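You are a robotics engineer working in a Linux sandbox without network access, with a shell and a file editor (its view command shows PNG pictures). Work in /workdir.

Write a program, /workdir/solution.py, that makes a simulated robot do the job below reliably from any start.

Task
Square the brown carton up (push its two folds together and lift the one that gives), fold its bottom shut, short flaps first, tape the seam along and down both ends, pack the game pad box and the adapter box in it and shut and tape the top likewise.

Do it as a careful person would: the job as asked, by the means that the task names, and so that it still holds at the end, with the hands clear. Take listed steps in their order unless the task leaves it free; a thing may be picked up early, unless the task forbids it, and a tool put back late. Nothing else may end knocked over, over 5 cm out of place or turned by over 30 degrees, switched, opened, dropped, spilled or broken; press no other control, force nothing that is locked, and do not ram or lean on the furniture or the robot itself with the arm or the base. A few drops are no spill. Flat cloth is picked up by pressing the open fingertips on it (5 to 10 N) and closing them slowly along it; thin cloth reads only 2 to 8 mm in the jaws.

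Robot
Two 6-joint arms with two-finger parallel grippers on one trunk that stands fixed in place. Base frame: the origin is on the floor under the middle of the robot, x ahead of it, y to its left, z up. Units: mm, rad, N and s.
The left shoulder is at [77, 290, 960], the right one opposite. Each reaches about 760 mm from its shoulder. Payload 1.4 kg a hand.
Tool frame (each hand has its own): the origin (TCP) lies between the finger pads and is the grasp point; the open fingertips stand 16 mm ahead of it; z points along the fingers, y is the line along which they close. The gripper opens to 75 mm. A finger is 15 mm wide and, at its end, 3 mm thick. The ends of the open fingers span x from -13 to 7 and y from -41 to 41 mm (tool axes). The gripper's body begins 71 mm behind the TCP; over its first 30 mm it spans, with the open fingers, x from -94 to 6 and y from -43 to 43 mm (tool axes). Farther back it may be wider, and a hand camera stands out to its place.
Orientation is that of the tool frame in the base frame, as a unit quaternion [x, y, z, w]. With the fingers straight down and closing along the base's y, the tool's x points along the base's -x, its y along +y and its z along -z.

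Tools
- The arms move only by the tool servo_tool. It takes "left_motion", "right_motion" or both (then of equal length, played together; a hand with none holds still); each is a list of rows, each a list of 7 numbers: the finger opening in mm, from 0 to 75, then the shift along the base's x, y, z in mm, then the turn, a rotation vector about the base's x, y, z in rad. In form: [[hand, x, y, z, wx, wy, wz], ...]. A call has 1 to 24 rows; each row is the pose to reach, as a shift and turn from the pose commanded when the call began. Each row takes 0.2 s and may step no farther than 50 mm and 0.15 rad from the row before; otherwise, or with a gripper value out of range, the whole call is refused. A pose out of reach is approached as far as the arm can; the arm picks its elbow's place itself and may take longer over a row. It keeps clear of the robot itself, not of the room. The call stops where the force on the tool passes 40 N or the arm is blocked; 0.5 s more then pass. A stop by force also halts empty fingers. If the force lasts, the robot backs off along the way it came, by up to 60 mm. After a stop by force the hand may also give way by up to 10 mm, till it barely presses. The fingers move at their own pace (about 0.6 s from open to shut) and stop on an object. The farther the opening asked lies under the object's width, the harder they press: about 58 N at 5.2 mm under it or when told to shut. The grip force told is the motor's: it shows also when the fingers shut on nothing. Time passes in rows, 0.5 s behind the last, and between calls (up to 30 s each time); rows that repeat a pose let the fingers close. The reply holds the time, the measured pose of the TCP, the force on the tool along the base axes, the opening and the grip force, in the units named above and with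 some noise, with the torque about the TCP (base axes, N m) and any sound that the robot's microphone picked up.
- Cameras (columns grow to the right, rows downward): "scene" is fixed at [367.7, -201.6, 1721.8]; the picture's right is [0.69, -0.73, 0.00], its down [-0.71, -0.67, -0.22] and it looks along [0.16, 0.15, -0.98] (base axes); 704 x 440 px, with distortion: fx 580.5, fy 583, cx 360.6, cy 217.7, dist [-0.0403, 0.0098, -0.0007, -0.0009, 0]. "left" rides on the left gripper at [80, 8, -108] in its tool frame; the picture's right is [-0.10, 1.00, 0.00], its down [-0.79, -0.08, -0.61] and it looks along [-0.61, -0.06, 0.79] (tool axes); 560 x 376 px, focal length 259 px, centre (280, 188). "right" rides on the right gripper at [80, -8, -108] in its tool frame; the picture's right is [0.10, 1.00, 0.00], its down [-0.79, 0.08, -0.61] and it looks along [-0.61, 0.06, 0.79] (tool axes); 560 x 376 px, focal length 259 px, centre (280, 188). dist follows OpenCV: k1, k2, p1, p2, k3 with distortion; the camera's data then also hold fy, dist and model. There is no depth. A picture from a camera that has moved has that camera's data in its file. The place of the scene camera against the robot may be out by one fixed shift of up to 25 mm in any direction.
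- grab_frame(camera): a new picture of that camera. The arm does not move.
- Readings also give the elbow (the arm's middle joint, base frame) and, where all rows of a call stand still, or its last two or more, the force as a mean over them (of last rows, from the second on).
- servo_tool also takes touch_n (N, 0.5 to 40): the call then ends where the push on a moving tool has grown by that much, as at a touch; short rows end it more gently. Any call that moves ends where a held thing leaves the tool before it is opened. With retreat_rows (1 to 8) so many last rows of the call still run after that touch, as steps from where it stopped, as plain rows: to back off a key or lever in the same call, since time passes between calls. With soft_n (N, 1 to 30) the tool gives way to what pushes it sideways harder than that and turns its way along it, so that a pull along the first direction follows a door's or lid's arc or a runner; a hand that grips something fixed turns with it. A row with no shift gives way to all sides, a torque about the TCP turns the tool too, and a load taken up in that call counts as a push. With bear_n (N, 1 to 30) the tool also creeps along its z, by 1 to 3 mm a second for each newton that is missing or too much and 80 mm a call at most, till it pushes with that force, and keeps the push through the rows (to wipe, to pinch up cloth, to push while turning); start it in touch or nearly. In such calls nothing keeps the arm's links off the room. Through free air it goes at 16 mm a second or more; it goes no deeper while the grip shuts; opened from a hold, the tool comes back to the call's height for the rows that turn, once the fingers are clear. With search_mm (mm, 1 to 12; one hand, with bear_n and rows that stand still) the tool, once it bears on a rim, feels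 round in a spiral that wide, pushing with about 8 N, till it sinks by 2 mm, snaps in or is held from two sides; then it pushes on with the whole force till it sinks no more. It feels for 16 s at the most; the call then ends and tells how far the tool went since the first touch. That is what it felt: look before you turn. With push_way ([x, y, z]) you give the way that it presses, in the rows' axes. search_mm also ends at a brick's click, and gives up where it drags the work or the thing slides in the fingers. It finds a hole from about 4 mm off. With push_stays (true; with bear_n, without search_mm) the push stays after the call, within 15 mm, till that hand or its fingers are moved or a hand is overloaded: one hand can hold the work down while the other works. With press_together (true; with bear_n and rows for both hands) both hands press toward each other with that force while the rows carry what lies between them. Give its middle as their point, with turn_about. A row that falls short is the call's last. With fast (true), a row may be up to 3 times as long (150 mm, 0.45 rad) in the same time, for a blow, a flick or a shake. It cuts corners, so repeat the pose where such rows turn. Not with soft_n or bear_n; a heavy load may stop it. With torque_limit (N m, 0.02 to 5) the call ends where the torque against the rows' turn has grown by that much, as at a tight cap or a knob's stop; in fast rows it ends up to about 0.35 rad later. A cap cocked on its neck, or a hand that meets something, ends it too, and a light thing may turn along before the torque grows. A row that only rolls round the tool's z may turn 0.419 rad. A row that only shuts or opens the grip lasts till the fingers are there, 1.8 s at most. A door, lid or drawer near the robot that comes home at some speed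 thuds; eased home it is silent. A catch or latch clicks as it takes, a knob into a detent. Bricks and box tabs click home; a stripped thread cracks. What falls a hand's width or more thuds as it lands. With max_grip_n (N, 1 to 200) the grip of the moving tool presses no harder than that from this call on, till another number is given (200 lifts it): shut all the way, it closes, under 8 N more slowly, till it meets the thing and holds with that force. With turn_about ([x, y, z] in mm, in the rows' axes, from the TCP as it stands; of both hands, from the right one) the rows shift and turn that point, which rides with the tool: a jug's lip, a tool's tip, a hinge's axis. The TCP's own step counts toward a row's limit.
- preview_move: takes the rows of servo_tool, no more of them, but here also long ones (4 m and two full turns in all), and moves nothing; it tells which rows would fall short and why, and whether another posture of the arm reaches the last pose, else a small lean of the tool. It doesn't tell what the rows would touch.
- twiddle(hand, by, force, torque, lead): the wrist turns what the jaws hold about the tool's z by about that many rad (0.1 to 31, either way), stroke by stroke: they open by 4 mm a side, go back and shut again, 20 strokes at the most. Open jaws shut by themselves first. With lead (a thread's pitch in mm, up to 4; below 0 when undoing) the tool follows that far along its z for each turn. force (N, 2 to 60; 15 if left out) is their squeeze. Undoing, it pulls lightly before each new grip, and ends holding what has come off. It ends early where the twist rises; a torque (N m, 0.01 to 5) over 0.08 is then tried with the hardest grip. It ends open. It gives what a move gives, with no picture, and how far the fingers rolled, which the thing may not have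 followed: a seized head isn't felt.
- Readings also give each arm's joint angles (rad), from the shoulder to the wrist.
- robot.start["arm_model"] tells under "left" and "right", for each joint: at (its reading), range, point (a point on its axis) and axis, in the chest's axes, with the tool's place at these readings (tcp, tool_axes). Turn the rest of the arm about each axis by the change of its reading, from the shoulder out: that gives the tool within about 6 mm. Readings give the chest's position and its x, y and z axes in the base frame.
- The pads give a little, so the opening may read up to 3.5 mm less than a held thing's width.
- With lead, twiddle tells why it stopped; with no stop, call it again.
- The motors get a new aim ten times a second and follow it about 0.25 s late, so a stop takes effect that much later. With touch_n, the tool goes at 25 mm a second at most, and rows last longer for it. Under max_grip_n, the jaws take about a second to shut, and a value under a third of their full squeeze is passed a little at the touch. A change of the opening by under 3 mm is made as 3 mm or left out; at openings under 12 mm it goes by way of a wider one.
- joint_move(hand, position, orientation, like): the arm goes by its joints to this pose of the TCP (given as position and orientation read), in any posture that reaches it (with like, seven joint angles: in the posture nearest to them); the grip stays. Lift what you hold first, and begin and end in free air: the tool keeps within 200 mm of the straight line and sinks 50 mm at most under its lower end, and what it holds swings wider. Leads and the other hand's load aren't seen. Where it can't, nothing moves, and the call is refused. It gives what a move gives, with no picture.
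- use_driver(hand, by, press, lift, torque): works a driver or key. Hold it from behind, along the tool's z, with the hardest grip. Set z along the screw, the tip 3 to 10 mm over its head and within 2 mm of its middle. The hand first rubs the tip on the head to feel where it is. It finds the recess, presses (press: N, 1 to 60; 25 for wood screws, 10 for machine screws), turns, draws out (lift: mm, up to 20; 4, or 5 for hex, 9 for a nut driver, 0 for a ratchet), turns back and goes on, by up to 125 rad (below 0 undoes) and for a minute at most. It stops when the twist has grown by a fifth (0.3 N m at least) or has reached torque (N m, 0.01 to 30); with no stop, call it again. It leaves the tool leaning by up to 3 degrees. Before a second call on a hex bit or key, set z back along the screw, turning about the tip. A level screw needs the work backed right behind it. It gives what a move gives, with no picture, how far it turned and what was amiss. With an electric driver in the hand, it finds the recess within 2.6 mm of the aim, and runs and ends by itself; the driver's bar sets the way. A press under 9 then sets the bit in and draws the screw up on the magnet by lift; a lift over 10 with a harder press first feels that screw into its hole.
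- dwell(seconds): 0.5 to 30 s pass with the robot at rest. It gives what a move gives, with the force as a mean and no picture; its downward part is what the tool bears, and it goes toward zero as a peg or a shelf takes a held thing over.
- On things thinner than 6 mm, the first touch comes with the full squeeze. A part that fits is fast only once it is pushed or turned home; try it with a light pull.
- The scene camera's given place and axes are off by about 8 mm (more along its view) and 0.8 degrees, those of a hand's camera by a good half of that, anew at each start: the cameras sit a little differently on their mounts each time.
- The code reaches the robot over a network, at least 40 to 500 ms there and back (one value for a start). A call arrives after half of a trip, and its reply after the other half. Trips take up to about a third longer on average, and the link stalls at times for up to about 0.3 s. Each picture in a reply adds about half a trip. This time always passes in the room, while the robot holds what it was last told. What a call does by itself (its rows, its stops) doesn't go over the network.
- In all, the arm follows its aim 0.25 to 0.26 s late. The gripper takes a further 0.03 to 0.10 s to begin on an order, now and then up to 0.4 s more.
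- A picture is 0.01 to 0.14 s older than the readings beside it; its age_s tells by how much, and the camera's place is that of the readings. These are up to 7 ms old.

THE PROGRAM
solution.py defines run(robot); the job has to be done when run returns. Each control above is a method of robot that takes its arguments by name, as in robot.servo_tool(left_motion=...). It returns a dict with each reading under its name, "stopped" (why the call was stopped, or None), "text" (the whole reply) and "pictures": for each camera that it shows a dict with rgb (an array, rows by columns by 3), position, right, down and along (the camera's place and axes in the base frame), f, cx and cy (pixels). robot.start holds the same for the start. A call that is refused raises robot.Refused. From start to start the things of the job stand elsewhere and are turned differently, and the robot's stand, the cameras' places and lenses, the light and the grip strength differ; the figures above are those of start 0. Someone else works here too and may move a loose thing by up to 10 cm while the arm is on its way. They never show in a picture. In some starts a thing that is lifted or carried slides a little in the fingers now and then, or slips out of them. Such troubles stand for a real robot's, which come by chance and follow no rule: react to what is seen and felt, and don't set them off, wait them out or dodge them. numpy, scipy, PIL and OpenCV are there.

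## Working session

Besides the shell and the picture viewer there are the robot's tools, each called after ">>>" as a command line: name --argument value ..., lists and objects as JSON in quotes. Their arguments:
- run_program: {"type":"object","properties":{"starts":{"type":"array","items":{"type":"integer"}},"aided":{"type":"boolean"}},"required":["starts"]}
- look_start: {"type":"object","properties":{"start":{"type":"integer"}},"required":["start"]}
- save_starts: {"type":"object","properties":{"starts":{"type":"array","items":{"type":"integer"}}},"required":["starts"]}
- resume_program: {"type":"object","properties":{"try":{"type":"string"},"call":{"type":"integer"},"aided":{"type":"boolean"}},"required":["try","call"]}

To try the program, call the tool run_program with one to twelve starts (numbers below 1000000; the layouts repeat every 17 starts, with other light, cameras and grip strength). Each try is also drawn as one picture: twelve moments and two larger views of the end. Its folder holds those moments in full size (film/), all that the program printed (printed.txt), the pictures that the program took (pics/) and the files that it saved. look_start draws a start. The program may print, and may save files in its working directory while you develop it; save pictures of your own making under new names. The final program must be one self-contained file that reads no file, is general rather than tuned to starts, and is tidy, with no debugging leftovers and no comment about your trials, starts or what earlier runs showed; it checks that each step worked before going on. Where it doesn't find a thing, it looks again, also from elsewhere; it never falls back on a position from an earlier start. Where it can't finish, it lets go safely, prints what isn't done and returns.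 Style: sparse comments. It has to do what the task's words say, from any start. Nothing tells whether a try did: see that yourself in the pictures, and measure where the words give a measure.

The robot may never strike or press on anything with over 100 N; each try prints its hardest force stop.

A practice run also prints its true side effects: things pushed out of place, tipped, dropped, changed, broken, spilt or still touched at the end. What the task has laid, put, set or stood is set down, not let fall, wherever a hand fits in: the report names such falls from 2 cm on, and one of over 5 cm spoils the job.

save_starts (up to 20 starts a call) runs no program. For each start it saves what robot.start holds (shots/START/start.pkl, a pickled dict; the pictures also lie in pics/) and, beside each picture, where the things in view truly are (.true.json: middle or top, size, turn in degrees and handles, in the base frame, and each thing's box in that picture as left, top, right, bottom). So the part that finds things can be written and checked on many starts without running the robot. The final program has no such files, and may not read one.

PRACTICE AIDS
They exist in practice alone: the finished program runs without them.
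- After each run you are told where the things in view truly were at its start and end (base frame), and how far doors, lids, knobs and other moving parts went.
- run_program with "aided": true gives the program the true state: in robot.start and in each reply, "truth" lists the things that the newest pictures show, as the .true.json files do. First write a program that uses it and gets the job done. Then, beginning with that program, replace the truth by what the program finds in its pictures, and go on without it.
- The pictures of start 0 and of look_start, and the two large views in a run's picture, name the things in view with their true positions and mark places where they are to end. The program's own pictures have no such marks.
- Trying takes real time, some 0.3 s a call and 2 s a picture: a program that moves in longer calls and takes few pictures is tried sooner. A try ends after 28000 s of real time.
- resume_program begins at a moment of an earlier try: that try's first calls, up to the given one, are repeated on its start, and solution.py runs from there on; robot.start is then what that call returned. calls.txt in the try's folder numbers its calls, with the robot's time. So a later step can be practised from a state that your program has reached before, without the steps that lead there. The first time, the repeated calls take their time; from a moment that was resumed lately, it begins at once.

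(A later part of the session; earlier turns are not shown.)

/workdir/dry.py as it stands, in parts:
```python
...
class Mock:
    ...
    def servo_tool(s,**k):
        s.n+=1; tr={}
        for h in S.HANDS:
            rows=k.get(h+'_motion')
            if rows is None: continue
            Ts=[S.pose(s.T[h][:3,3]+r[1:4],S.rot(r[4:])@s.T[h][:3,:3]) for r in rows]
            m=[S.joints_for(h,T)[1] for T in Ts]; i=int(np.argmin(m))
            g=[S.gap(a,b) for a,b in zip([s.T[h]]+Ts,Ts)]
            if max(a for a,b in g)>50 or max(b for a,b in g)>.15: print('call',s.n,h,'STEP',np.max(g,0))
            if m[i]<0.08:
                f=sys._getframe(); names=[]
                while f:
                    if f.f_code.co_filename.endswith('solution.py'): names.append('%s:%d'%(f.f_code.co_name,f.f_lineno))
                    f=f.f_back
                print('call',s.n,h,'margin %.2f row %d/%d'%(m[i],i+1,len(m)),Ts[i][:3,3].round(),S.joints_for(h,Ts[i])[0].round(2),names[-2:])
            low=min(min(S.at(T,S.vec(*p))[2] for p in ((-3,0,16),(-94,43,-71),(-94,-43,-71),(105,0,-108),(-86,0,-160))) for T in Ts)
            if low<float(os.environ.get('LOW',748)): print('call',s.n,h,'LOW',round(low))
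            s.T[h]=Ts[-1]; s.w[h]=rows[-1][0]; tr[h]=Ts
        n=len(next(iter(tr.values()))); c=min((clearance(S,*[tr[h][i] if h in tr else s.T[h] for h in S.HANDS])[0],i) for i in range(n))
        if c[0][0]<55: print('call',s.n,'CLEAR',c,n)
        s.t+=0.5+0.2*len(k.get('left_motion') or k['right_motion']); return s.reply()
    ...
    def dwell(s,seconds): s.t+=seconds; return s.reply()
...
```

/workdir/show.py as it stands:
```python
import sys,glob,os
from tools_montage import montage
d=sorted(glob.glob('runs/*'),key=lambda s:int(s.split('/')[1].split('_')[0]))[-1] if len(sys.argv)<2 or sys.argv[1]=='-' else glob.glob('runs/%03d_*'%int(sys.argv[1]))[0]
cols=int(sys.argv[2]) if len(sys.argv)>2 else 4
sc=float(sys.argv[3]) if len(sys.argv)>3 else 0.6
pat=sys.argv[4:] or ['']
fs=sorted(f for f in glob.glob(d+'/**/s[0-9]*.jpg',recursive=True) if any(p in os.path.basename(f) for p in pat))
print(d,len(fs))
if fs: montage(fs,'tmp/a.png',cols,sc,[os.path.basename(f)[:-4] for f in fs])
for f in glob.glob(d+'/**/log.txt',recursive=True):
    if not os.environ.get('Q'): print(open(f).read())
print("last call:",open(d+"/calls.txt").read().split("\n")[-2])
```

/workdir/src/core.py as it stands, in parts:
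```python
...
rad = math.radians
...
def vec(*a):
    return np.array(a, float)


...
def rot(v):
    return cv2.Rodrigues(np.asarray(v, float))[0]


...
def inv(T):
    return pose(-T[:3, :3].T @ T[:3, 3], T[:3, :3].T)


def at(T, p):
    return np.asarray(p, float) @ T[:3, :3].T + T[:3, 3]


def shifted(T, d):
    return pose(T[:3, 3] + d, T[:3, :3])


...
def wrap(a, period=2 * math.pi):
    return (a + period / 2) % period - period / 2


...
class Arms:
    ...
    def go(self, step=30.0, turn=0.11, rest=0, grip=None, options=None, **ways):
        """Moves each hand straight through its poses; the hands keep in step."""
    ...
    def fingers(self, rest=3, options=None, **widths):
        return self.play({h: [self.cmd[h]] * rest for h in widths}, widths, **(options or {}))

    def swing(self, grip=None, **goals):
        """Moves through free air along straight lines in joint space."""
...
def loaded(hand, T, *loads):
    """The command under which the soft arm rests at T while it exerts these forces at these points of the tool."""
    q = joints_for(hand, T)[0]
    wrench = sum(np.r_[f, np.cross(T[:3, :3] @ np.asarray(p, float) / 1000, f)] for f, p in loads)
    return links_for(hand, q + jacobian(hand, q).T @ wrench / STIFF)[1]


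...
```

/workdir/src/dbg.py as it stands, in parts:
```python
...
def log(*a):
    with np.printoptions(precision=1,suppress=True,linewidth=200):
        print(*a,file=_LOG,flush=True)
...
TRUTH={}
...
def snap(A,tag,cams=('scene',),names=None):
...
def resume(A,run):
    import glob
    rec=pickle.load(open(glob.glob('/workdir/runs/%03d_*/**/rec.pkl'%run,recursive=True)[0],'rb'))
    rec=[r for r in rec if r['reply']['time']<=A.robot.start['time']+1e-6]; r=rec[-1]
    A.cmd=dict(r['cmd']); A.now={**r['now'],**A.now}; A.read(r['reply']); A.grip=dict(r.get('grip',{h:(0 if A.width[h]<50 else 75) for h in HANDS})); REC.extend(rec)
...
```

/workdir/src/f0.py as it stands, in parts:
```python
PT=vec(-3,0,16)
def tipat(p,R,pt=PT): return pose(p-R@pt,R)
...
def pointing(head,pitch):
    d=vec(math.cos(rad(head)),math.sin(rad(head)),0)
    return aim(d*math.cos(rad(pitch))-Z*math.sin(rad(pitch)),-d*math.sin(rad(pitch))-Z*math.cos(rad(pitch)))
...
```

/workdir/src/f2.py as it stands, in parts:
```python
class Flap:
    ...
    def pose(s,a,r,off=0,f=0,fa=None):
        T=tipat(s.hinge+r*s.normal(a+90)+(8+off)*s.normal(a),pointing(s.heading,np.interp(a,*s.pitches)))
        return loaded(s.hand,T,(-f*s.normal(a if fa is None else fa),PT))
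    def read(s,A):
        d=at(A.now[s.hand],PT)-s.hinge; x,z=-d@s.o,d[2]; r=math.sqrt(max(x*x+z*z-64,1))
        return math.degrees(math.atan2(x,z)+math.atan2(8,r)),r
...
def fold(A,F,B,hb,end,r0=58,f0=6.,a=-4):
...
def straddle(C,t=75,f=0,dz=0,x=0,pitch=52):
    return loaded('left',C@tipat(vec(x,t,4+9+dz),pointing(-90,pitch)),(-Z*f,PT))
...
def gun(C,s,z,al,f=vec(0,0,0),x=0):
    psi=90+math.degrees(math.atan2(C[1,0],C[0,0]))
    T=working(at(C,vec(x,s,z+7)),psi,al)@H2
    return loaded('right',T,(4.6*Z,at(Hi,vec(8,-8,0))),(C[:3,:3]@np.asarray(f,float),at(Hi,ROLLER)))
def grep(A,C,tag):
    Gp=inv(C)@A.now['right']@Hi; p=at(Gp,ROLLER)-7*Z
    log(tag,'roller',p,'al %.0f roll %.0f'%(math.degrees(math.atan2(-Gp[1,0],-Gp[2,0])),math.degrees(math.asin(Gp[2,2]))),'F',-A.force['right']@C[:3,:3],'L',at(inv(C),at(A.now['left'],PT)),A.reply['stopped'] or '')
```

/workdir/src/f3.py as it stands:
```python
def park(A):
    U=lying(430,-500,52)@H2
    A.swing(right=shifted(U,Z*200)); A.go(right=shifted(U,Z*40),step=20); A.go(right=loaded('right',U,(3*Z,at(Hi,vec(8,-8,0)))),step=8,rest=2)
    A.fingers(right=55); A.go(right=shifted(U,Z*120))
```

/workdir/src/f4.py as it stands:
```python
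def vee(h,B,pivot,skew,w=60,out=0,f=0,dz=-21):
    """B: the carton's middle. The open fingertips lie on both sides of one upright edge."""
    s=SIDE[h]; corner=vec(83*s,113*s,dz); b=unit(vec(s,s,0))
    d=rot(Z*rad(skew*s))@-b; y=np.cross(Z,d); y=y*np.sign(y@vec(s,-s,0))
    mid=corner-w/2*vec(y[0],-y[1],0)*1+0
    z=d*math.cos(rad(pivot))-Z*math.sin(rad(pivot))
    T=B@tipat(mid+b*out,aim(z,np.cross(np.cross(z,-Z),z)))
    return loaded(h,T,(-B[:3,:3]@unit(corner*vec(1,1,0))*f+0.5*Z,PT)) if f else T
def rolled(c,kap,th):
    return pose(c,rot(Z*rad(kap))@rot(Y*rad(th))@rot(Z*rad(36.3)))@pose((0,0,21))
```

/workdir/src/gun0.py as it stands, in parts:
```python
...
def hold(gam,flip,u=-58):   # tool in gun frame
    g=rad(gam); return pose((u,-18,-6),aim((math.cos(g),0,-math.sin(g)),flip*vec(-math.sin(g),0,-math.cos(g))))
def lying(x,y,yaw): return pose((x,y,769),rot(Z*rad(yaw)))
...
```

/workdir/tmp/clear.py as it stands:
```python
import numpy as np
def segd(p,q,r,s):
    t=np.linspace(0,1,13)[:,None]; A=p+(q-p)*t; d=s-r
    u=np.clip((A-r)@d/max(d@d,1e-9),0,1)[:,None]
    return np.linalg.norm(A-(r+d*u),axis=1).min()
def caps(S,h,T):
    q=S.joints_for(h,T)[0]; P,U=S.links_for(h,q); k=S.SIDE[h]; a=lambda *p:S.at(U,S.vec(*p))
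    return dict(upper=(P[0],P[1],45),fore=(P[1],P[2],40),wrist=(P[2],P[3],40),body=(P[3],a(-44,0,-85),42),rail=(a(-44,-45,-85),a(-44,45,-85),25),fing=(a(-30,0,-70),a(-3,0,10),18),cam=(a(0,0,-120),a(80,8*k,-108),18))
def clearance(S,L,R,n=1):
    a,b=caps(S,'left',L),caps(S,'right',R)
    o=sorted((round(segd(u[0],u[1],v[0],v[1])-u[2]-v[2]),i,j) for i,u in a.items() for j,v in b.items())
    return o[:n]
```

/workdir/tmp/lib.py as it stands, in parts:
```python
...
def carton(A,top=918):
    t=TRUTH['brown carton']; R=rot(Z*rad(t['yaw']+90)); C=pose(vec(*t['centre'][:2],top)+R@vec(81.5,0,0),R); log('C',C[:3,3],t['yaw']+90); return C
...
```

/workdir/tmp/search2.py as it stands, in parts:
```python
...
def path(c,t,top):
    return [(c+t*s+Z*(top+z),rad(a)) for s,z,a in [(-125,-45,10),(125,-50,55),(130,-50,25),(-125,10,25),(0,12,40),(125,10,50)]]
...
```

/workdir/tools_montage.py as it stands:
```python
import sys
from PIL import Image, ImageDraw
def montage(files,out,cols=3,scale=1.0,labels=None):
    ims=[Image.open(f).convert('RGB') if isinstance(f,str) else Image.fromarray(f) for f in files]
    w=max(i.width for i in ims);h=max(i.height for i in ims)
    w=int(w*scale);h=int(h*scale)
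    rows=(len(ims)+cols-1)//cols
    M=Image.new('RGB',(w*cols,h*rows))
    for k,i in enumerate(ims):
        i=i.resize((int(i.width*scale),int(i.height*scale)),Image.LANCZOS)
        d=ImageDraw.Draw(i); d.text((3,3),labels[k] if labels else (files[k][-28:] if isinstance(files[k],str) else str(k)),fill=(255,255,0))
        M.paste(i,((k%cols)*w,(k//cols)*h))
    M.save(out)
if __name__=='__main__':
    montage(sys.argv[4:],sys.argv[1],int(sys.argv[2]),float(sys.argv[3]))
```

```bash
cd /workdir; python3 show.py - 5 0.5 a152 back pinch tw tucked let turned near between far up | sed 's/bB=[0-9.]* //;s/fB=[0-9.]* //;s/lB=[0-9.]* //;s/rB=[0-9.]* //;s/[lr]W=[0-9.]* //g'
```

```text
runs/051_start15 14
   box ncarton[452, -125, 792] y-138.0 t90 epadbox[450, 125, 760] y-90.0 t0
C [397.5 -64.4 839.5] -48.00000000000001
grip t=387.9 l [423.8 125.7 776.5] err [-0.2  0.7  0.5] [0 0 0] F [-1.8  0.9  0.6] w 56.6 
in t=400.4 l [424.6 -89.5 822.3] err [-3.9  3.5 -2.7] [1 1 0] F [-0.1  0.5 -0.6] w 56.6 
   in ncarton[452, -129, 792] y-138.0 t90 epadbox[439, -78, 805] y-48.0 t9
down t=403.4 l [428.2 -93.  785. ] err [-0.5  0.2  4.5] [0 0 0] F [-0.8  0.4  1.9] w 56.2 
   down ncarton[453, -130, 792] y-139.0 t90 epadbox[444, -80, 772] y-47.0 t9
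   out ncarton[456, -134, 792] y-140.0 t90 epadbox[447, -82, 767] y-47.0 t0
   box ncarton[456, -134, 792] y-140.0 t90 pterbox[450, 220, 765] y-90.0 t0
C [403.6 -71.6 839.5] -50.0
grip t=419.3 l [426.8 220.  786.9] err [-1.2  0.   0.9] [0 0 0] F [-0.4 -0.  -0.1] w 55.5 
in t=431.6 l [388.  -52.7 829.4] err [-0.7 -5.2  4.4] [-1  0  0] F [ 0.4 -0.9  1.9] w 54.7 
   in bT=-2.2 ncarton[455, -133, 792] y-141.0 t90 pterbox[401, -46, 810] y-50.0 t6
down t=434.2 l [385.9 -48.8 793.5] err [-2.9 -1.1  3.1] [0 1 0] F [-0.7 -0.5  0.9] w 54.7 
   down ncarton[451, -130, 792] y-141.0 t90 pterbox[399, -41, 774] y-51.0 t4
   out ncarton[448, -127, 792] y-141.0 t90 pterbox[395, -39, 771] y-50.0 t3
   packed ncarton[448, -127, 792] y-141.0 t90
C [396.7 -63.7 839.5] -51.0
yaw t=456.9 r [335.3 -81.9 899.6] err [ 1.8  3.1 -1.9] [ 0  0 -1] F [3.1 3.5 0.1] w 2.7 
   yaw ncarton[499, -88, 792] y-92.0 t90
   free ncarton[498, -88, 792] y-92.0 t90 epadbox[469, -61, 767] y-1.0 t0 pterbox[398, -70, 771] y-1.0 t3
   a10 lT=5 rT=7.9 ncarton[498, -88, 792] y-92.0 t90
   a60 lT=44.8 rT=51.3 ncarton[498, -88, 792] y-92.0 t90
   a115 lT=96.4 rT=111.9 ncarton[498, -88, 792] y-92.0 t90
   a152 lT=98.5 rT=151.7 ncarton[499, -88, 792] y-92.0 t90
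   back lT=96.3 rT=82.2 ncarton[498, -88, 792] y-92.0 t90 epadbox[469, -61, 767] y-1.0 t0 pterbox[398, -70, 771] y-1.0 t3
   pinch lT=96.1 rT=82.2 ncarton[498, -88, 792] y-92.0 t90
tw15 t=494.6 r [ 483.9 -145.6  898.3] err [-2.8  2.8  5. ] [ 1  1 -1] F [1.  2.5 3.3] w 2.7 
   tw15 fT=14.8 lT=96 rT=82.2 ncarton[498, -88, 792] y-92.0 t90
tw30 t=496.9 r [ 470.7 -145.2  892.9] err [2.5 4.2 6.2] [ 1  0 -1] F [0.2 2.5 3.4] w 2.7 
   tw30 fT=29.5 lT=95.9 rT=82.2 ncarton[498, -88, 792] y-92.0 t90
tw42 t=498.7 r [ 460.2 -144.6  886.3] err [4.2 5.4 8.1] [ 1 -1 -1] F [0.8 2.6 1.8] w 2.7 
   tw42 fT=41.6 lT=96 rT=83.9 ncarton[497, -87, 792] y-91.0 t90
tw52 t=500.6 r [ 452.7 -145.2  879. ] err [4.6 5.1 9.2] [ 1 -1  0] F [1.3 1.5 1.2] w 2.7 
   tw52 fT=51.5 lT=95.9 rT=85.5 ncarton[496, -88, 792] y-91.0 t90
   tucked fT=23.8 lT=95.6 rT=82.2 ncarton[497, -87, 792] y-91.0 t90
   let fT=23.5 lT=88.1 rT=82.2 ncarton[497, -87, 792] y-91.0 t90
   turned fT=23.5 lT=88.1 rT=82.2 ncarton[458, -6, 792] y-29.0 t90 epadbox[420, -20, 767] y62.0 t0 pterbox[396, -88, 771] y62.0 t3
a 6 r 59 f 4.1 tan -0.3 give -2 h -2
a 14 r 59 f 5.4 tan -0.6 give -2 h -2
a 18 r 59 f 7.2 tan -1.5 give -2 h -2
   k2 bT=13.7 fT=24 lT=85.8 rT=82.9 ncarton[458, -4, 792] y-28.0 t90
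a 27 r 58 f 7.7 tan 0.2 give -2 h -1
a 31 r 54 f 9.2 tan 0.1 give -2 h -1
a 33 r 48 f 10.0 tan 1.2 give -2 h -1
   k5 bT=24.6 fT=24.6 lT=84.4 rT=84.2 ncarton[459, -4, 792] y-28.0 t90
a 35 r 47 f 9.8 tan 1.7 give -2 h -1
a 37 r 47 f 10.0 tan 1.7 give -2 h -1
a 40 r 47 f 10.2 tan 1.6 give -2 h -1
   k8 bT=30.7 fT=24.6 lT=84.4 rT=85.4 ncarton[459, -4, 792] y-28.0 t90
a 43 r 48 f 10.4 tan 1.5 give -2 h -1
a 49 r 47 f 9.4 tan 2.3 give -2 h -1
a 60 r 48 f 8.8 tan 2.8 give -1 h -1
   k11 bT=49.8 fT=24.6 lT=86.8 rT=87.4 ncarton[459, -4, 792] y-28.0 t90
a 74 r 48 f 8.1 tan 3.2 give -1 h -1
a 86 r 48 f 9.8 tan 3.4 give 1 h -4
   near bT=78 fT=24.1 lT=88.9 rT=89.1 ncarton[459, -4, 792] y-28.0 t90
   between bT=37 fT=24 lT=85.4 rT=86.2 ncarton[459, -4, 792] y-28.0 t90
a 38 r 59 f 2.8 tan 0.7 give -11 h 3
a 51 r 60 f 5.5 tan 0.4 give -11 h 3
a 64 r 60 f 6.0 tan 0.8 give -9 h 3
   k2 bT=36.8 fT=55.3 lT=87.7 rT=87.3 ncarton[456, -7, 792] y-27.0 t90
a 79 r 61 f 5.5 tan 0.8 give -5 h -2
a 90 r 58 f 5.6 tan 0.5 give -1 h -6
   far bT=36.8 fT=80.4 lT=89.2 rT=89.1 ncarton[456, -7, 792] y-27.0 t90
   up bT=36.8 fT=39.7 lT=86.5 rT=86.2 ncarton[456, -7, 792] y-27.0 t90

last call: 359 574.5 s grab_frame
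```

```bash
cd /workdir
cat tmp/s5.py | head -30
cat > src/e22.py <<'E'
def upright(A):
    t=TRUTH['brown carton']; n=rot(Z*rad(t['yaw']+90))@X; c=vec(*t['centre'][:2],839.5)-81.5*n
    yaw=math.degrees(wrap(rad(t['yaw']+90),math.pi)); log('C',c,yaw); return pose(c,rot(Z*rad(yaw)))
def pin(C,f=0,dz=0,ff=0,x=10,t=-45):
    yaw=math.degrees(math.atan2(C[1,0],C[0,0]))
    return loaded('left',C@tipat(vec(x,t,4+5+dz),pointing(-100-yaw,40)),(-Z*f+C[:3,1]*ff,PT))
def run(robot):
    A=Arms(robot); resume(A,51); snap(A,'s'); C=upright(A)
    L=Flap(C,'left',X,80,4,-155,([0,70],[30,40])); R=Flap(C,'right',-X,80,4,0,([18,70],[76,66])); RB=Flap(C,'right',-X,80,4,0,([0,1],[40,40]))
    A.go(step=8,left=L.pose(35,58,6),right=RB.pose(0,-6,0))
    fold(A,L,RB,-6,85,a=35); A.go(left=L.pose(90,58,0,9),right=RB.pose(0,-6,0),rest=2); robot.dwell(seconds=6); snap(A,'far')
    A.go(step=10,left=[L.pose(70,58,5),L.pose(45,58,20),L.pose(10,30,25),L.pose(0,-8,8),L.pose(0,-8,0)],right=[RB.pose(0,0,20),RB.pose(0,40,30),R.pose(20,58,25),R.pose(32,58,8)]); snap(A,'swap')
    fold(A,R,L,-8,85,a=30); A.go(right=R.pose(90,55,0,9),left=L.pose(0,-8,10),rest=2); robot.dwell(seconds=6); snap(A,'near'); C=upright(A)
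    A.go(right=Flap(C@pose((0,-40,0)),'right',-X,80,4,0,([18,70],[76,66])).pose(90,55,0,4),step=8)
    R=Flap(C@pose((0,-40,0)),'right',-X,80,4,0,([18,70],[76,66])); A.go(right=R.pose(90,55,0,9),left=shifted(A.cmd['left'],vec(0,30,110))); snap(A,'slid'); C=upright(A)
    A.swing(left=straddle(C,dz=75,x=15),grip={'left':75})
    A.go(step=7,left=[straddle(C,dz=50,x=15),straddle(C,dz=25,x=12,f=3),straddle(C,dz=5,x=6,f=6),straddle(C,f=10)],rest=2); snap(A,'down'); log(at(inv(C),at(A.now['left'],PT)))
    A.go(left=straddle(C,f=16),rest=2)
    A.go(step=10,right=[R.pose(90,55,0,0),R.pose(90,55,50)]); snap(A,'hold'); log(at(inv(C),at(A.now['left'],PT)))
    C=upright(A)
    A.swing(right=tipat(vec(380,-330,950),pointing(20,60)))
    T=lying(433,-503,51)@hold(70,-1)
    A.swing(right=shifted(T,Z*90),grip={'right':55}); A.go(right=T,step=12,rest=2); A.fingers(right=0); A.go(right=shifted(T,Z*150),step=14)
    A.swing(right=gun(C,-190,60,20)); grep(A,C,'ready'); snap(A,'ready',('scene','left','right'))
    g=lambda s,z,al,f=(0,0,0):gun(C,s,z,al,f,x=-3)
    A.go(right=[g(-150,0,15),g(-140,-48,15)],step=15); grep(A,C,'low')
    A.go(right=g(-125,-48,15,(0,6.5,0)),step=6,rest=3); grep(A,C,'wall')
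    A.go(right=[g(-125,-25,15,(0,6.5,1)),g(-125,0,20,(0,6.5,1))],step=5); grep(A,C,'w3')
    A.go(right=[g(-121.5,8.5,25,(0,5,-4)),g(-113,12,30,(0,2,-7)),g(-95,12,35,(0,0,-8)),g(-75,12,35,(0,0,-8))],step=5); grep(A,C,'top'); snap(A,'top',('scene','left'))
    A.go(left=[straddle(C,f=0),straddle(C,dz=15,t=130),straddle(C,dz=40,t=170,x=80)],step=15); A.swing(left=pin(C,dz=70,x=230,t=110),grip={'left':0}); snap(A,'left')
    A.go(right=g(95,12,38,(0,0,-8)),step=8); grep(A,C,'t95')
    A.go(left=[pin(C,dz=50,x=120,t=-30),pin(C,dz=15)],step=15); A.go(left=pin(C,f=16),step=8,rest=2); grep(A,C,'pin'); snap(A,'pin',('scene','left'))
    A.go(right=[g(113,12,42,(0,0,-7)),g(121.5,8.5,48,(0,0,-4)),g(125,0,52,(0,-1,-2)),g(125,-10,54,(0,-2,-1))],step=4); grep(A,C,'edge')
    A.go(right=g(125,-12,54,(0,-6,-1)),left=pin(C,f=16,ff=3.5),step=5); grep(A,C,'on')
    A.go(right=g(125,-55,54,(0,-6,-1)),step=5); grep(A,C,'w55'); snap(A,'w55',('scene','left'))
    A.heard=[]
    for al in (46,40,34,26):
        A.go(right=g(125,-55,al,(0,-4.5,-1)),turn=0.04); grep(A,C,'al%d'%al)
        if 'snap' in A.heard: break
    A.go(right=g(160,-45,30),left=pin(C,f=10),step=6); grep(A,C,'away')
    A.go(left=[pin(C),pin(C,dz=40,x=100),pin(C,dz=70,x=230,t=40)],step=15)
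    A.go(right=[g(160,50,25),g(60,80,20),g(-190,80,20)],step=15); snap(A,'done')
    A.swing(left=tipat(at(C,vec(0,165,60)),pointing(-35,55)),grip={'left':75}); snap(A,'ends',('left','scene'))
E
./mk.sh src/core.py src/dbg.py src/gun0.py src/f0.py src/f1.py src/f2.py src/f3.py src/f4.py src/e22.py
CEN=[456,-7,792] YAW=-27 python3 dry.py 51 359
```

```text
from geo import *
import itertools,sys
for top,psi,cx,cy,gam in itertools.product((918,838),(140,150,160,170),(400,),(-140,-60,10),(70,85)):
    C=pose((cx,cy,top),rot(Z*rad(psi-90))); H=hold(gam,-1)
    path=[(-140,-50,15),(-125,0,20),(-90,12,33),(0,12,38),(60,12,38),(90,12,42),(113,12,45),(125,0,52),(125,-50,52),(125,-50,35)]
    Gs=[working(at(C,vec(0,s,z+7)),psi,al) for s,z,al in path]; Ts=[g@H for g in Gs]
    ms=[joints_for('right',T)[1] for T in Ts]; m=min(ms); W=min((links_for('right',joints_for('right',T)[0])[0][3] for T in Ts),key=lambda p:p[0])
    print(top,psi,cx,cy,gam,round(m,2),int(np.argmin(ms)),W.round(),'end',at(Gs[-2],vec(-153,-18,0)).round(),end=' ')
    if m<0.05: print(); continue
    Rp=cat([pts(caps(S,'right',T)) for T in Ts[5:]])
    best=[]
    for x,t,hd,p,ro in itertools.product((10,),(-60,-30),range(-130,-40,15),(40,50),(0,)):
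        T=tipat(at(C,vec(x,t,9)),pointing(hd,p)@rot(Z*rad(ro))); q,ml=joints_for('left',T)
        if ml<0.12: continue
        U=loaded('left',T,(-Z*16+C[:3,1]*3.5,PT)); q2,m2=joints_for('left',U)
        if abs(q2-q).max()>0.3 or m2<0.05: continue
        L=pts(caps(S,'left',T)); L2=pts(caps(S,'left',U)); Lh=hand('left',T)
        a=min(dist(L,Rp),dist(L2,Rp)); g=min(gund(g,Lh) for g in Gs[5:])
        best.append((round(min(a-35,g)),round(a),round(g),x,t,hd,p,ro,round(float(min(ml,m2)),2),round(float(abs(q2-q).max()),2)))
    print(sorted(best)[::-1][:1])
call 13 CLEAR ((43, 'fing', 'rail'), 11) 12
call 14 CLEAR ((43, 'fing', 'rail'), 0) 22
call 19 right LOW 747
call 20 right LOW 747
call 28 CLEAR ((26, 'body', 'rail'), 6) 18
dry run done: 44 calls, t=708
```

```bash
cd /workdir; sed -i 's/pose((0,-40,0))/pose((0,-52,0))/g; s/straddle(C,dz=40,t=170,x=80)\],step=15); A.swing(left=pin(C,dz=70,x=230,t=110),grip/straddle(C,dz=40,t=170,x=200)],step=15); A.swing(left=pin(C,dz=70,x=260,t=90),grip/' src/e22.py
./mk.sh src/core.py src/dbg.py src/gun0.py src/f0.py src/f1.py src/f2.py src/f3.py src/f4.py src/e22.py
CEN=[456,-7,792] YAW=-27 python3 dry.py 51 359
```

```text
call 13 CLEAR ((52, 'fing', 'rail'), 11) 12
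call 14 CLEAR ((52, 'fing', 'rail'), 0) 22
call 19 right LOW 747
call 20 right LOW 747
call 28 CLEAR ((26, 'body', 'rail'), 6) 24
dry run done: 45 calls, t=710
```

```bash
cd /workdir/tmp; cat > t2.py <<'E'
import sys; sys.path.insert(0,'..')
from solution import *
import solution as S
from clear import clearance
C=pose((419,-79.6,839.5),rot(Z*rad(63)))
for s,al in ((-95,30),(-85,30),(-75,30),(-75,35),(-75,25)):
  R=gun(C,s,12,al,(0,0,-8),x=-3)
  print(s,al,[clearance(S,T,R)[0] for T in (straddle(C,f=16),straddle(C),straddle(C,dz=15,t=130),straddle(C,dz=15,t=130,x=50),straddle(C,dz=25,t=140,x=80),straddle(C,dz=40,t=170,x=200))])
E
python3 t2.py; cd ..; grep -n "def straddle" -A2 src/f2.py; python3 - <<'E'
import re
s=open('/workdir/dry.py').read()
s=s.replace("print('call',s.n,'CLEAR',c,n)","print('call',s.n,'CLEAR',c,n,[f.lineno for f in __import__('traceback').extract_stack() if f.name=='run'])")
open('/workdir/dry.py','w').write(s)
E
CEN=[456,-7,792] YAW=-27 python3 dry.py 51 359; grep -n "" solution.py | sed -n '400,412p' | cut -c1-150
```

```text
-95 30 [(96, 'wrist', 'rail'), (56, 'body', 'rail'), (86, 'body', 'rail'), (105, 'rail', 'rail'), (122, 'rail', 'rail'), (218, 'rail', 'fing')]
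-85 30 [(89, 'wrist', 'rail'), (50, 'body', 'rail'), (79, 'body', 'rail'), (99, 'rail', 'rail'), (116, 'rail', 'rail'), (210, 'rail', 'fing')]
-75 30 [(81, 'wrist', 'rail'), (44, 'body', 'rail'), (72, 'body', 'rail'), (93, 'rail', 'rail'), (110, 'rail', 'rail'), (203, 'rail', 'fing')]
-75 35 [(63, 'wrist', 'rail'), (26, 'body', 'rail'), (51, 'body', 'rail'), (73, 'rail', 'rail'), (93, 'rail', 'rail'), (190, 'rail', 'fing')]
-75 25 [(101, 'fore', 'rail'), (64, 'body', 'rail'), (94, 'body', 'rail'), (114, 'rail', 'rail'), (130, 'rail', 'rail'), (217, 'rail', 'fing')]
24:def straddle(C,t=75,f=0,dz=0,x=0,pitch=52):
25-    return loaded('left',C@tipat(vec(x,t,4+9+dz),pointing(-90,pitch)),(-Z*f,PT))
26-def fetch(A):
call 13 CLEAR ((52, 'fing', 'rail'), 11) 12 [393]
call 14 CLEAR ((52, 'fing', 'rail'), 0) 22 [394]
call 19 right LOW 747
call 20 right LOW 747
call 28 CLEAR ((26, 'body', 'rail'), 6) 24 [407]
dry run done: 45 calls, t=710
400:    A.swing(right=shifted(T,Z*90),grip={'right':55}); A.go(right=T,step=12,rest=2); A.fingers(right=0); A.go(right=shifted(T,Z*150),step=14)
401:    A.swing(right=gun(C,-190,60,20)); grep(A,C,'ready'); snap(A,'ready',('scene','left','right'))
402:    g=lambda s,z,al,f=(0,0,0):gun(C,s,z,al,f,x=-3)
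403:    A.go(right=[g(-150,0,15),g(-140,-48,15)],step=15); grep(A,C,'low')
404:    A.go(right=g(-125,-48,15,(0,6.5,0)),step=6,rest=3); grep(A,C,'wall')
405:    A.go(right=[g(-125,-25,15,(0,6.5,1)),g(-125,0,20,(0,6.5,1))],step=5); grep(A,C,'w3')
406:    A.go(right=[g(-121.5,8.5,25,(0,5,-4)),g(-113,12,30,(0,2,-7)),g(-95,12,35,(0,0,-8)),g(-75,12,35,(0,0,-8))],step=5); grep(A,C,'top'); snap(A,'to
407:    A.go(left=[straddle(C,f=0),straddle(C,dz=15,t=130),straddle(C,dz=40,t=170,x=200)],step=15); A.swing(left=pin(C,dz=70,x=260,t=90),grip={'left':
408:    A.go(right=g(95,12,38,(0,0,-8)),step=8); grep(A,C,'t95')
409:    A.go(left=[pin(C,dz=50,x=120,t=-30),pin(C,dz=15)],step=15); A.go(left=pin(C,f=16),step=8,rest=2); grep(A,C,'pin'); snap(A,'pin',('scene','left
410:    A.go(right=[g(113,12,42,(0,0,-7)),g(121.5,8.5,48,(0,0,-4)),g(125,0,52,(0,-1,-2)),g(125,-10,54,(0,-2,-1))],step=4); grep(A,C,'edge')
411:    A.go(right=g(125,-12,54,(0,-6,-1)),left=pin(C,f=16,ff=3.5),step=5); grep(A,C,'on')
412:    A.go(right=g(125,-55,54,(0,-6,-1)),step=5); grep(A,C,'w55'); snap(A,'w55',('scene','left'))
```

```bash
cd /workdir; sed -i 's/g(-121.5,8.5,25,(0,5,-4)),g(-113,12,30,(0,2,-7)),g(-95,12,35,(0,0,-8)),g(-75,12,35,(0,0,-8))/g(-121.5,8.5,22,(0,5,-4)),g(-113,12,24,(0,2,-7)),g(-95,12,25,(0,0,-8)),g(-72,12,25,(0,0,-8))/; s/A.go(right=g(95,12,38,(0,0,-8)),step=8)/A.go(right=[g(-20,12,36,(0,0,-8)),g(95,12,38,(0,0,-8))],step=8)/' src/e22.py
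./mk.sh src/core.py src/dbg.py src/gun0.py src/f0.py src/f1.py src/f2.py src/f3.py src/f4.py src/e22.py
CEN=[456,-7,792] YAW=-27 python3 dry.py 51 359
```

```text
call 13 CLEAR ((52, 'fing', 'rail'), 11) 12 [393]
call 14 CLEAR ((52, 'fing', 'rail'), 0) 22 [394]
call 19 right LOW 747
call 20 right LOW 747
dry run done: 46 calls, t=710
```

>>> resume_program --try "051_start15" --call 359 --aided true

```text
start 15: the program ran to its end; ended at 716 s after 70 calls; force stops 0; side effects: tape gun is still touched; picture: runs/052_start15/film.png
truly, at the start (base frame, mm): brown carton middle [440.0, -85.0, 742.0], turned -90.0 degrees; game pad box middle [450.0, 125.0, 760.0], turned -90.0 degrees; brown carton inside top [395.0, -85.0, 823.0], turned -90.0 degrees; adapter box middle [450.0, 220.0, 765.0], turned -90.0 degrees; red tape gun middle [460.0, -494.0, 769.0], turned 0.0 degrees; brown carton right bottom flap middle [353.0, -275.0, 745.0], turned to -0.0 degrees (shut 90.0, open 0.0); brown carton back bottom flap middle [349.0, -245.0, 751.0], turned to 0.0 degrees (shut 90.0, open 0.0); brown carton left bottom flap middle [353.0, -55.0, 748.0], turned to 0.0 degrees (shut 90.0, open 0.0); brown carton left wall middle [440.0, -55.0, 748.0], turned to 2.0 degrees (shut 90.0, open 0.0); brown carton front bottom flap middle [349.0, -85.0, 742.0], turned to 0.0 degrees (shut 90.0, open 0.0); brown carton back wall middle [440.0, -245.0, 751.0], turned to 178.0 degrees (shut 90.0, open 0.0); brown carton left top flap middle [527.0, -55.0, 748.0], turned to 0.0 degrees (shut 90.0, open 0.0); brown carton front top flap middle [531.0, -85.0, 742.0], turned to 0.0 degrees (shut 90.0, open 0.0); brown carton back top flap middle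 [531.0, -245.0, 751.0], turned to 0.0 degrees (shut 90.0, open 0.0)
truly, at the end (base frame, mm): brown carton middle [475.0, -23.0, 792.0], turned -25.0 degrees; red tape gun middle [607.0, -176.0, 1079.0], turned -22.0 degrees; brown carton left top flap middle [377.0, -66.0, 839.0], turned to 90.0 degrees (shut 90.0, open 0.0); brown carton left wall middle [340.0, -49.0, 792.0], turned to 89.6 degrees (shut 90.0, open 0.0); brown carton back top flap middle [424.0, -134.0, 843.0], turned to 90.3 degrees (shut 90.0, open 0.0); brown carton front top flap middle [458.0, -60.0, 843.0], turned to 90.3 degrees (shut 90.0, open 0.0); brown carton left bottom flap middle [377.0, -66.0, 745.0], turned to 89.7 degrees (shut 90.0, open 0.0); brown carton back wall middle [406.0, -171.0, 792.0], turned to 90.4 degrees (shut 90.0, open 0.0); brown carton right top flap middle [505.0, -127.0, 839.0], turned to 90.0 degrees (shut 90.0, open 0.0); brown carton right wall middle [542.0, -145.0, 792.0], turned to 89.6 degrees (shut 90.0, open 0.0); leaflet middle [810.0, -165.0, 873.0], turned -90.0 degrees
truly, parts that move: brown carton right bottom flap turns from 90 (shut) to 0 (open) degrees: -0 at the start, -0 to 90 on the way, 89.7 at the end; brown carton back bottom flap turns from 90 (shut) to 0 (open) degrees: 0 at the start, 0 to 90.2 on the way, 90 at the end; brown carton left bottom flap turns from 90 (shut) to 0 (open) degrees: 0 at the start, 0 to 90 on the way, 89.7 at the end; brown carton left wall turns from 90 (shut) to 0 (open) degrees: 2 at the start, 2 to 89.6 on the way, 89.6 at the end; brown carton front bottom flap turns from 90 (shut) to 0 (open) degrees: 0 at the start, 0 to 90.2 on the way, 90 at the end; brown carton back wall turns from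 90 (shut) to 0 (open) degrees: 178 at the start, 90.4 to 178 on the way, 90.4 at the end; brown carton left top flap turns from 90 (shut) to 0 (open) degrees: 0 at the start, 0 to 98.5 on the way, 90 at the end; brown carton front top flap turns from 90 (shut) to 0 (open) degrees: 0 at the start, 0 to 90.3 on the way, 90.3 at the end
```

```bash
cd /workdir; python3 show.py - 4 0.6 far_ near_ hold ready_scene top pin w55 done ends | sed 's/bB=[0-9.]* //;s/fB=[0-9.]* //;s/lB=[0-9.]* //;s/rB=[0-9.]* //;s/[lr]W=[0-9.]* //g'
```

```text
runs/052_start15 13
   s bT=36.8 fT=39.7 lT=86.5 rT=86.2 ncarton[456, -7, 792] y-27.0 t90
C [419.  -79.6 839.5] 63.0
a 54 r 60 f 2.6 tan 0.5 give -5 h -2
a 72 r 61 f 3.6 tan 0.3 give -5 h -2
a 85 r 59 f 5.0 tan 0.4 give -1 h -5
   k2 bT=36.8 fT=75.7 lT=88.9 rT=88.8 ncarton[456, -7, 792] y-27.0 t90
   far bT=36.8 fT=90.3 lT=90 rT=90 ncarton[456, -7, 792] y-27.0 t90
   swap bT=36.8 fT=51.2 lT=87.4 rT=87 ncarton[456, -7, 792] y-27.0 t90
a 48 r 66 f 1.9 tan 0.3 give -6 h -7
a 63 r 66 f 2.5 tan -0.4 give -6 h -6
a 73 r 66 f 5.0 tan -0.7 give -4 h -6
   k2 bT=66.3 fT=51.1 lT=88.1 rT=88.4 ncarton[456, -7, 792] y-27.0 t90
a 80 r 64 f 5.2 tan -1.0 give -1 h -8
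   near bT=89.7 fT=51.1 lT=89.7 rT=89.7 ncarton[456, -7, 792] y-27.0 t90
C [419.  -79.6 839.5] 63.0
   slid bT=90.3 fT=51.1 lT=90 rT=90 ncarton[476, -23, 792] y-25.0 t90
C [441.6 -96.9 839.5] 65.0
   down bT=90.3 fT=87.5 lT=90 rT=90 ncarton[476, -23, 792] y-25.0 t90
[15.7 85.7  5. ]
   hold bT=90.3 fT=88 lT=90 rT=90 ncarton[476, -23, 792] y-25.0 t90
[17.  87.3  3.8]
C [441.6 -96.9 839.5] 65.0
ready roller [   0.2 -189.9   59.5] al 20 roll 0 F [0.2 0.6 5.4] L [16.9 87.3  3.8] 
   ready bT=90.3 fT=88.3 lT=90 rT=90 ncarton[475, -23, 792] y-25.0 t90
low roller [  -1.7 -142.1  -42.6] al 15 roll -0 F [0.  0.7 3.1] L [16.9 87.3  3.8] 
   TEXT ['heard: rip']
wall roller [  -0.  -123.4  -47.2] al 15 roll -1 F [1.  5.4 4.3] L [16.9 87.4  3.8] 
   TEXT ['heard: rip, rip']
w3 roller [ 13.2 -74.5  10.2] al 14 roll -2 F [ 3.3  0.1 -0.5] L [16.8 87.6  3.4] 
   TEXT ['heard: rip']
top roller [ -1.9 -68.7   9.6] al 24 roll -0 F [-1.5  0.6 -3.4] L [16.8 87.7  3.3] 
   top bT=90.3 fT=90.3 lT=90 rT=90 ncarton[475, -23, 792] y-25.0 t90
   left bT=90.3 fT=90.3 lT=90 rT=90 ncarton[475, -23, 792] y-25.0 t90
   TEXT ['heard: rip, rip, rip']
   TEXT ['heard: rip']
t95 roller [-4.7 91.2 11.7] al 38 roll 0 F [ 1.5  0.5 -4.4] L [260.3  88.8  81.1] 
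pin roller [-4.9 91.5 11.7] al 38 roll 0 F [ 0.2  0.7 -2.8] L [ 15.8 -44.7  -0.5] 
   pin bT=90.3 fT=90.3 lT=90 rT=90 ncarton[475, -23, 792] y-25.0 t90
   TEXT ['heard: rip, rip']
edge roller [ -6.3 124.2 -12.7] al 54 roll 0 F [-1.4  0.4  1.3] L [ 15.8 -44.6  -0.5] 
on roller [ -8.9 121.4 -12.9] al 54 roll 0 F [ 2.5 -1.8  4.7] L [  5.7 -20.7  -0. ] 
   TEXT ['heard: rip, snap, rip']
w55 roller [ -7.2 122.4 -54.8] al 54 roll 0 F [ 1.9 -2.6  0.3] L [  5.7 -20.7  -0. ] 
   w55 bT=90.3 fT=90.3 lT=90 rT=90 ncarton[475, -23, 792] y-25.0 t90
al46 roller [ -7.7 121.5 -55.5] al 47 roll 0 F [-0.3 -3.3  8.7] L [  5.6 -20.7   0. ] 
   TEXT ['heard: snap']
al40 roller [ -7.1 120.8 -55.9] al 41 roll 0 F [-0.5 -3.7  6.6] L [  5.6 -20.7   0. ] 
away roller [  0.5 161.7 -43.8] al 30 roll -1 F [-1.2 -0.7  5.2] L [ 10.9 -40.6   1.5] 
   done bT=90.3 fT=90.3 lT=90 rT=90 ncarton[475, -23, 792] y-25.0 t90
   ends bT=90.3 fT=90.3 lT=90 rT=90 ncarton[475, -23, 792] y-25.0 t90

last call: 429 716.3 s grab_frame
```

View /workdir/tmp/a.png

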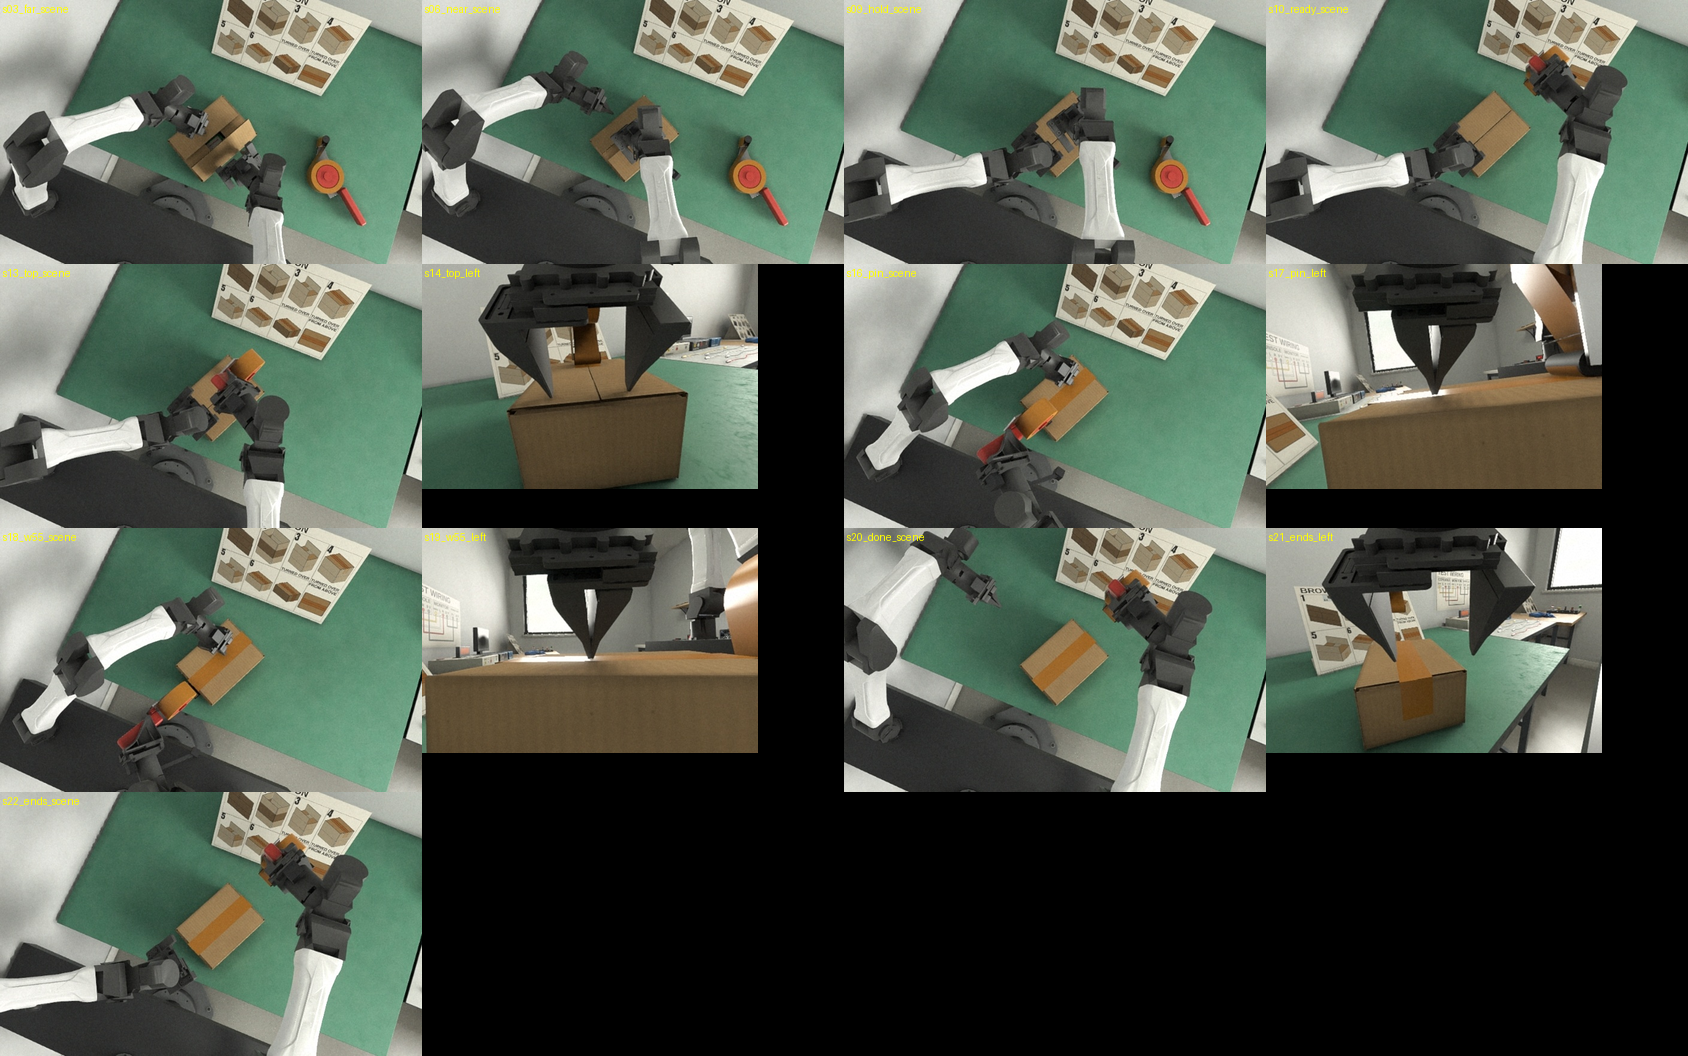

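```bash
cd /workdir
python3 - <<'E'
import cv2,glob,numpy as np
d='/workdir/runs/052_start15/'
a=cv2.imread(d+'s21_ends_left.jpg')[130:370,130:370]; b=cv2.imread(d+'s22_ends_scene.jpg')[120:320,270:470]
cv2.imwrite('/workdir/tmp/a.png',np.hstack([cv2.resize(a,(720,720),interpolation=cv2.INTER_CUBIC),cv2.resize(b,(720,720),interpolation=cv2.INTER_CUBIC)]))
E
tail -22 runs/052_start15/calls.txt | head -14
```

```text
408 669.0 s grab_frame
409 674.4 s servo_tool
410 675.6 s servo_tool
411 680.4 s servo_tool
412 684.6 s servo_tool
413 684.6 s grab_frame
414 684.7 s grab_frame
415 689.7 s servo_tool
416 691.4 s servo_tool
417 693.8 s servo_tool
418 693.8 s grab_frame
419 693.9 s grab_frame
420 695.6 s servo_tool
421 696.8 s servo_tool
```

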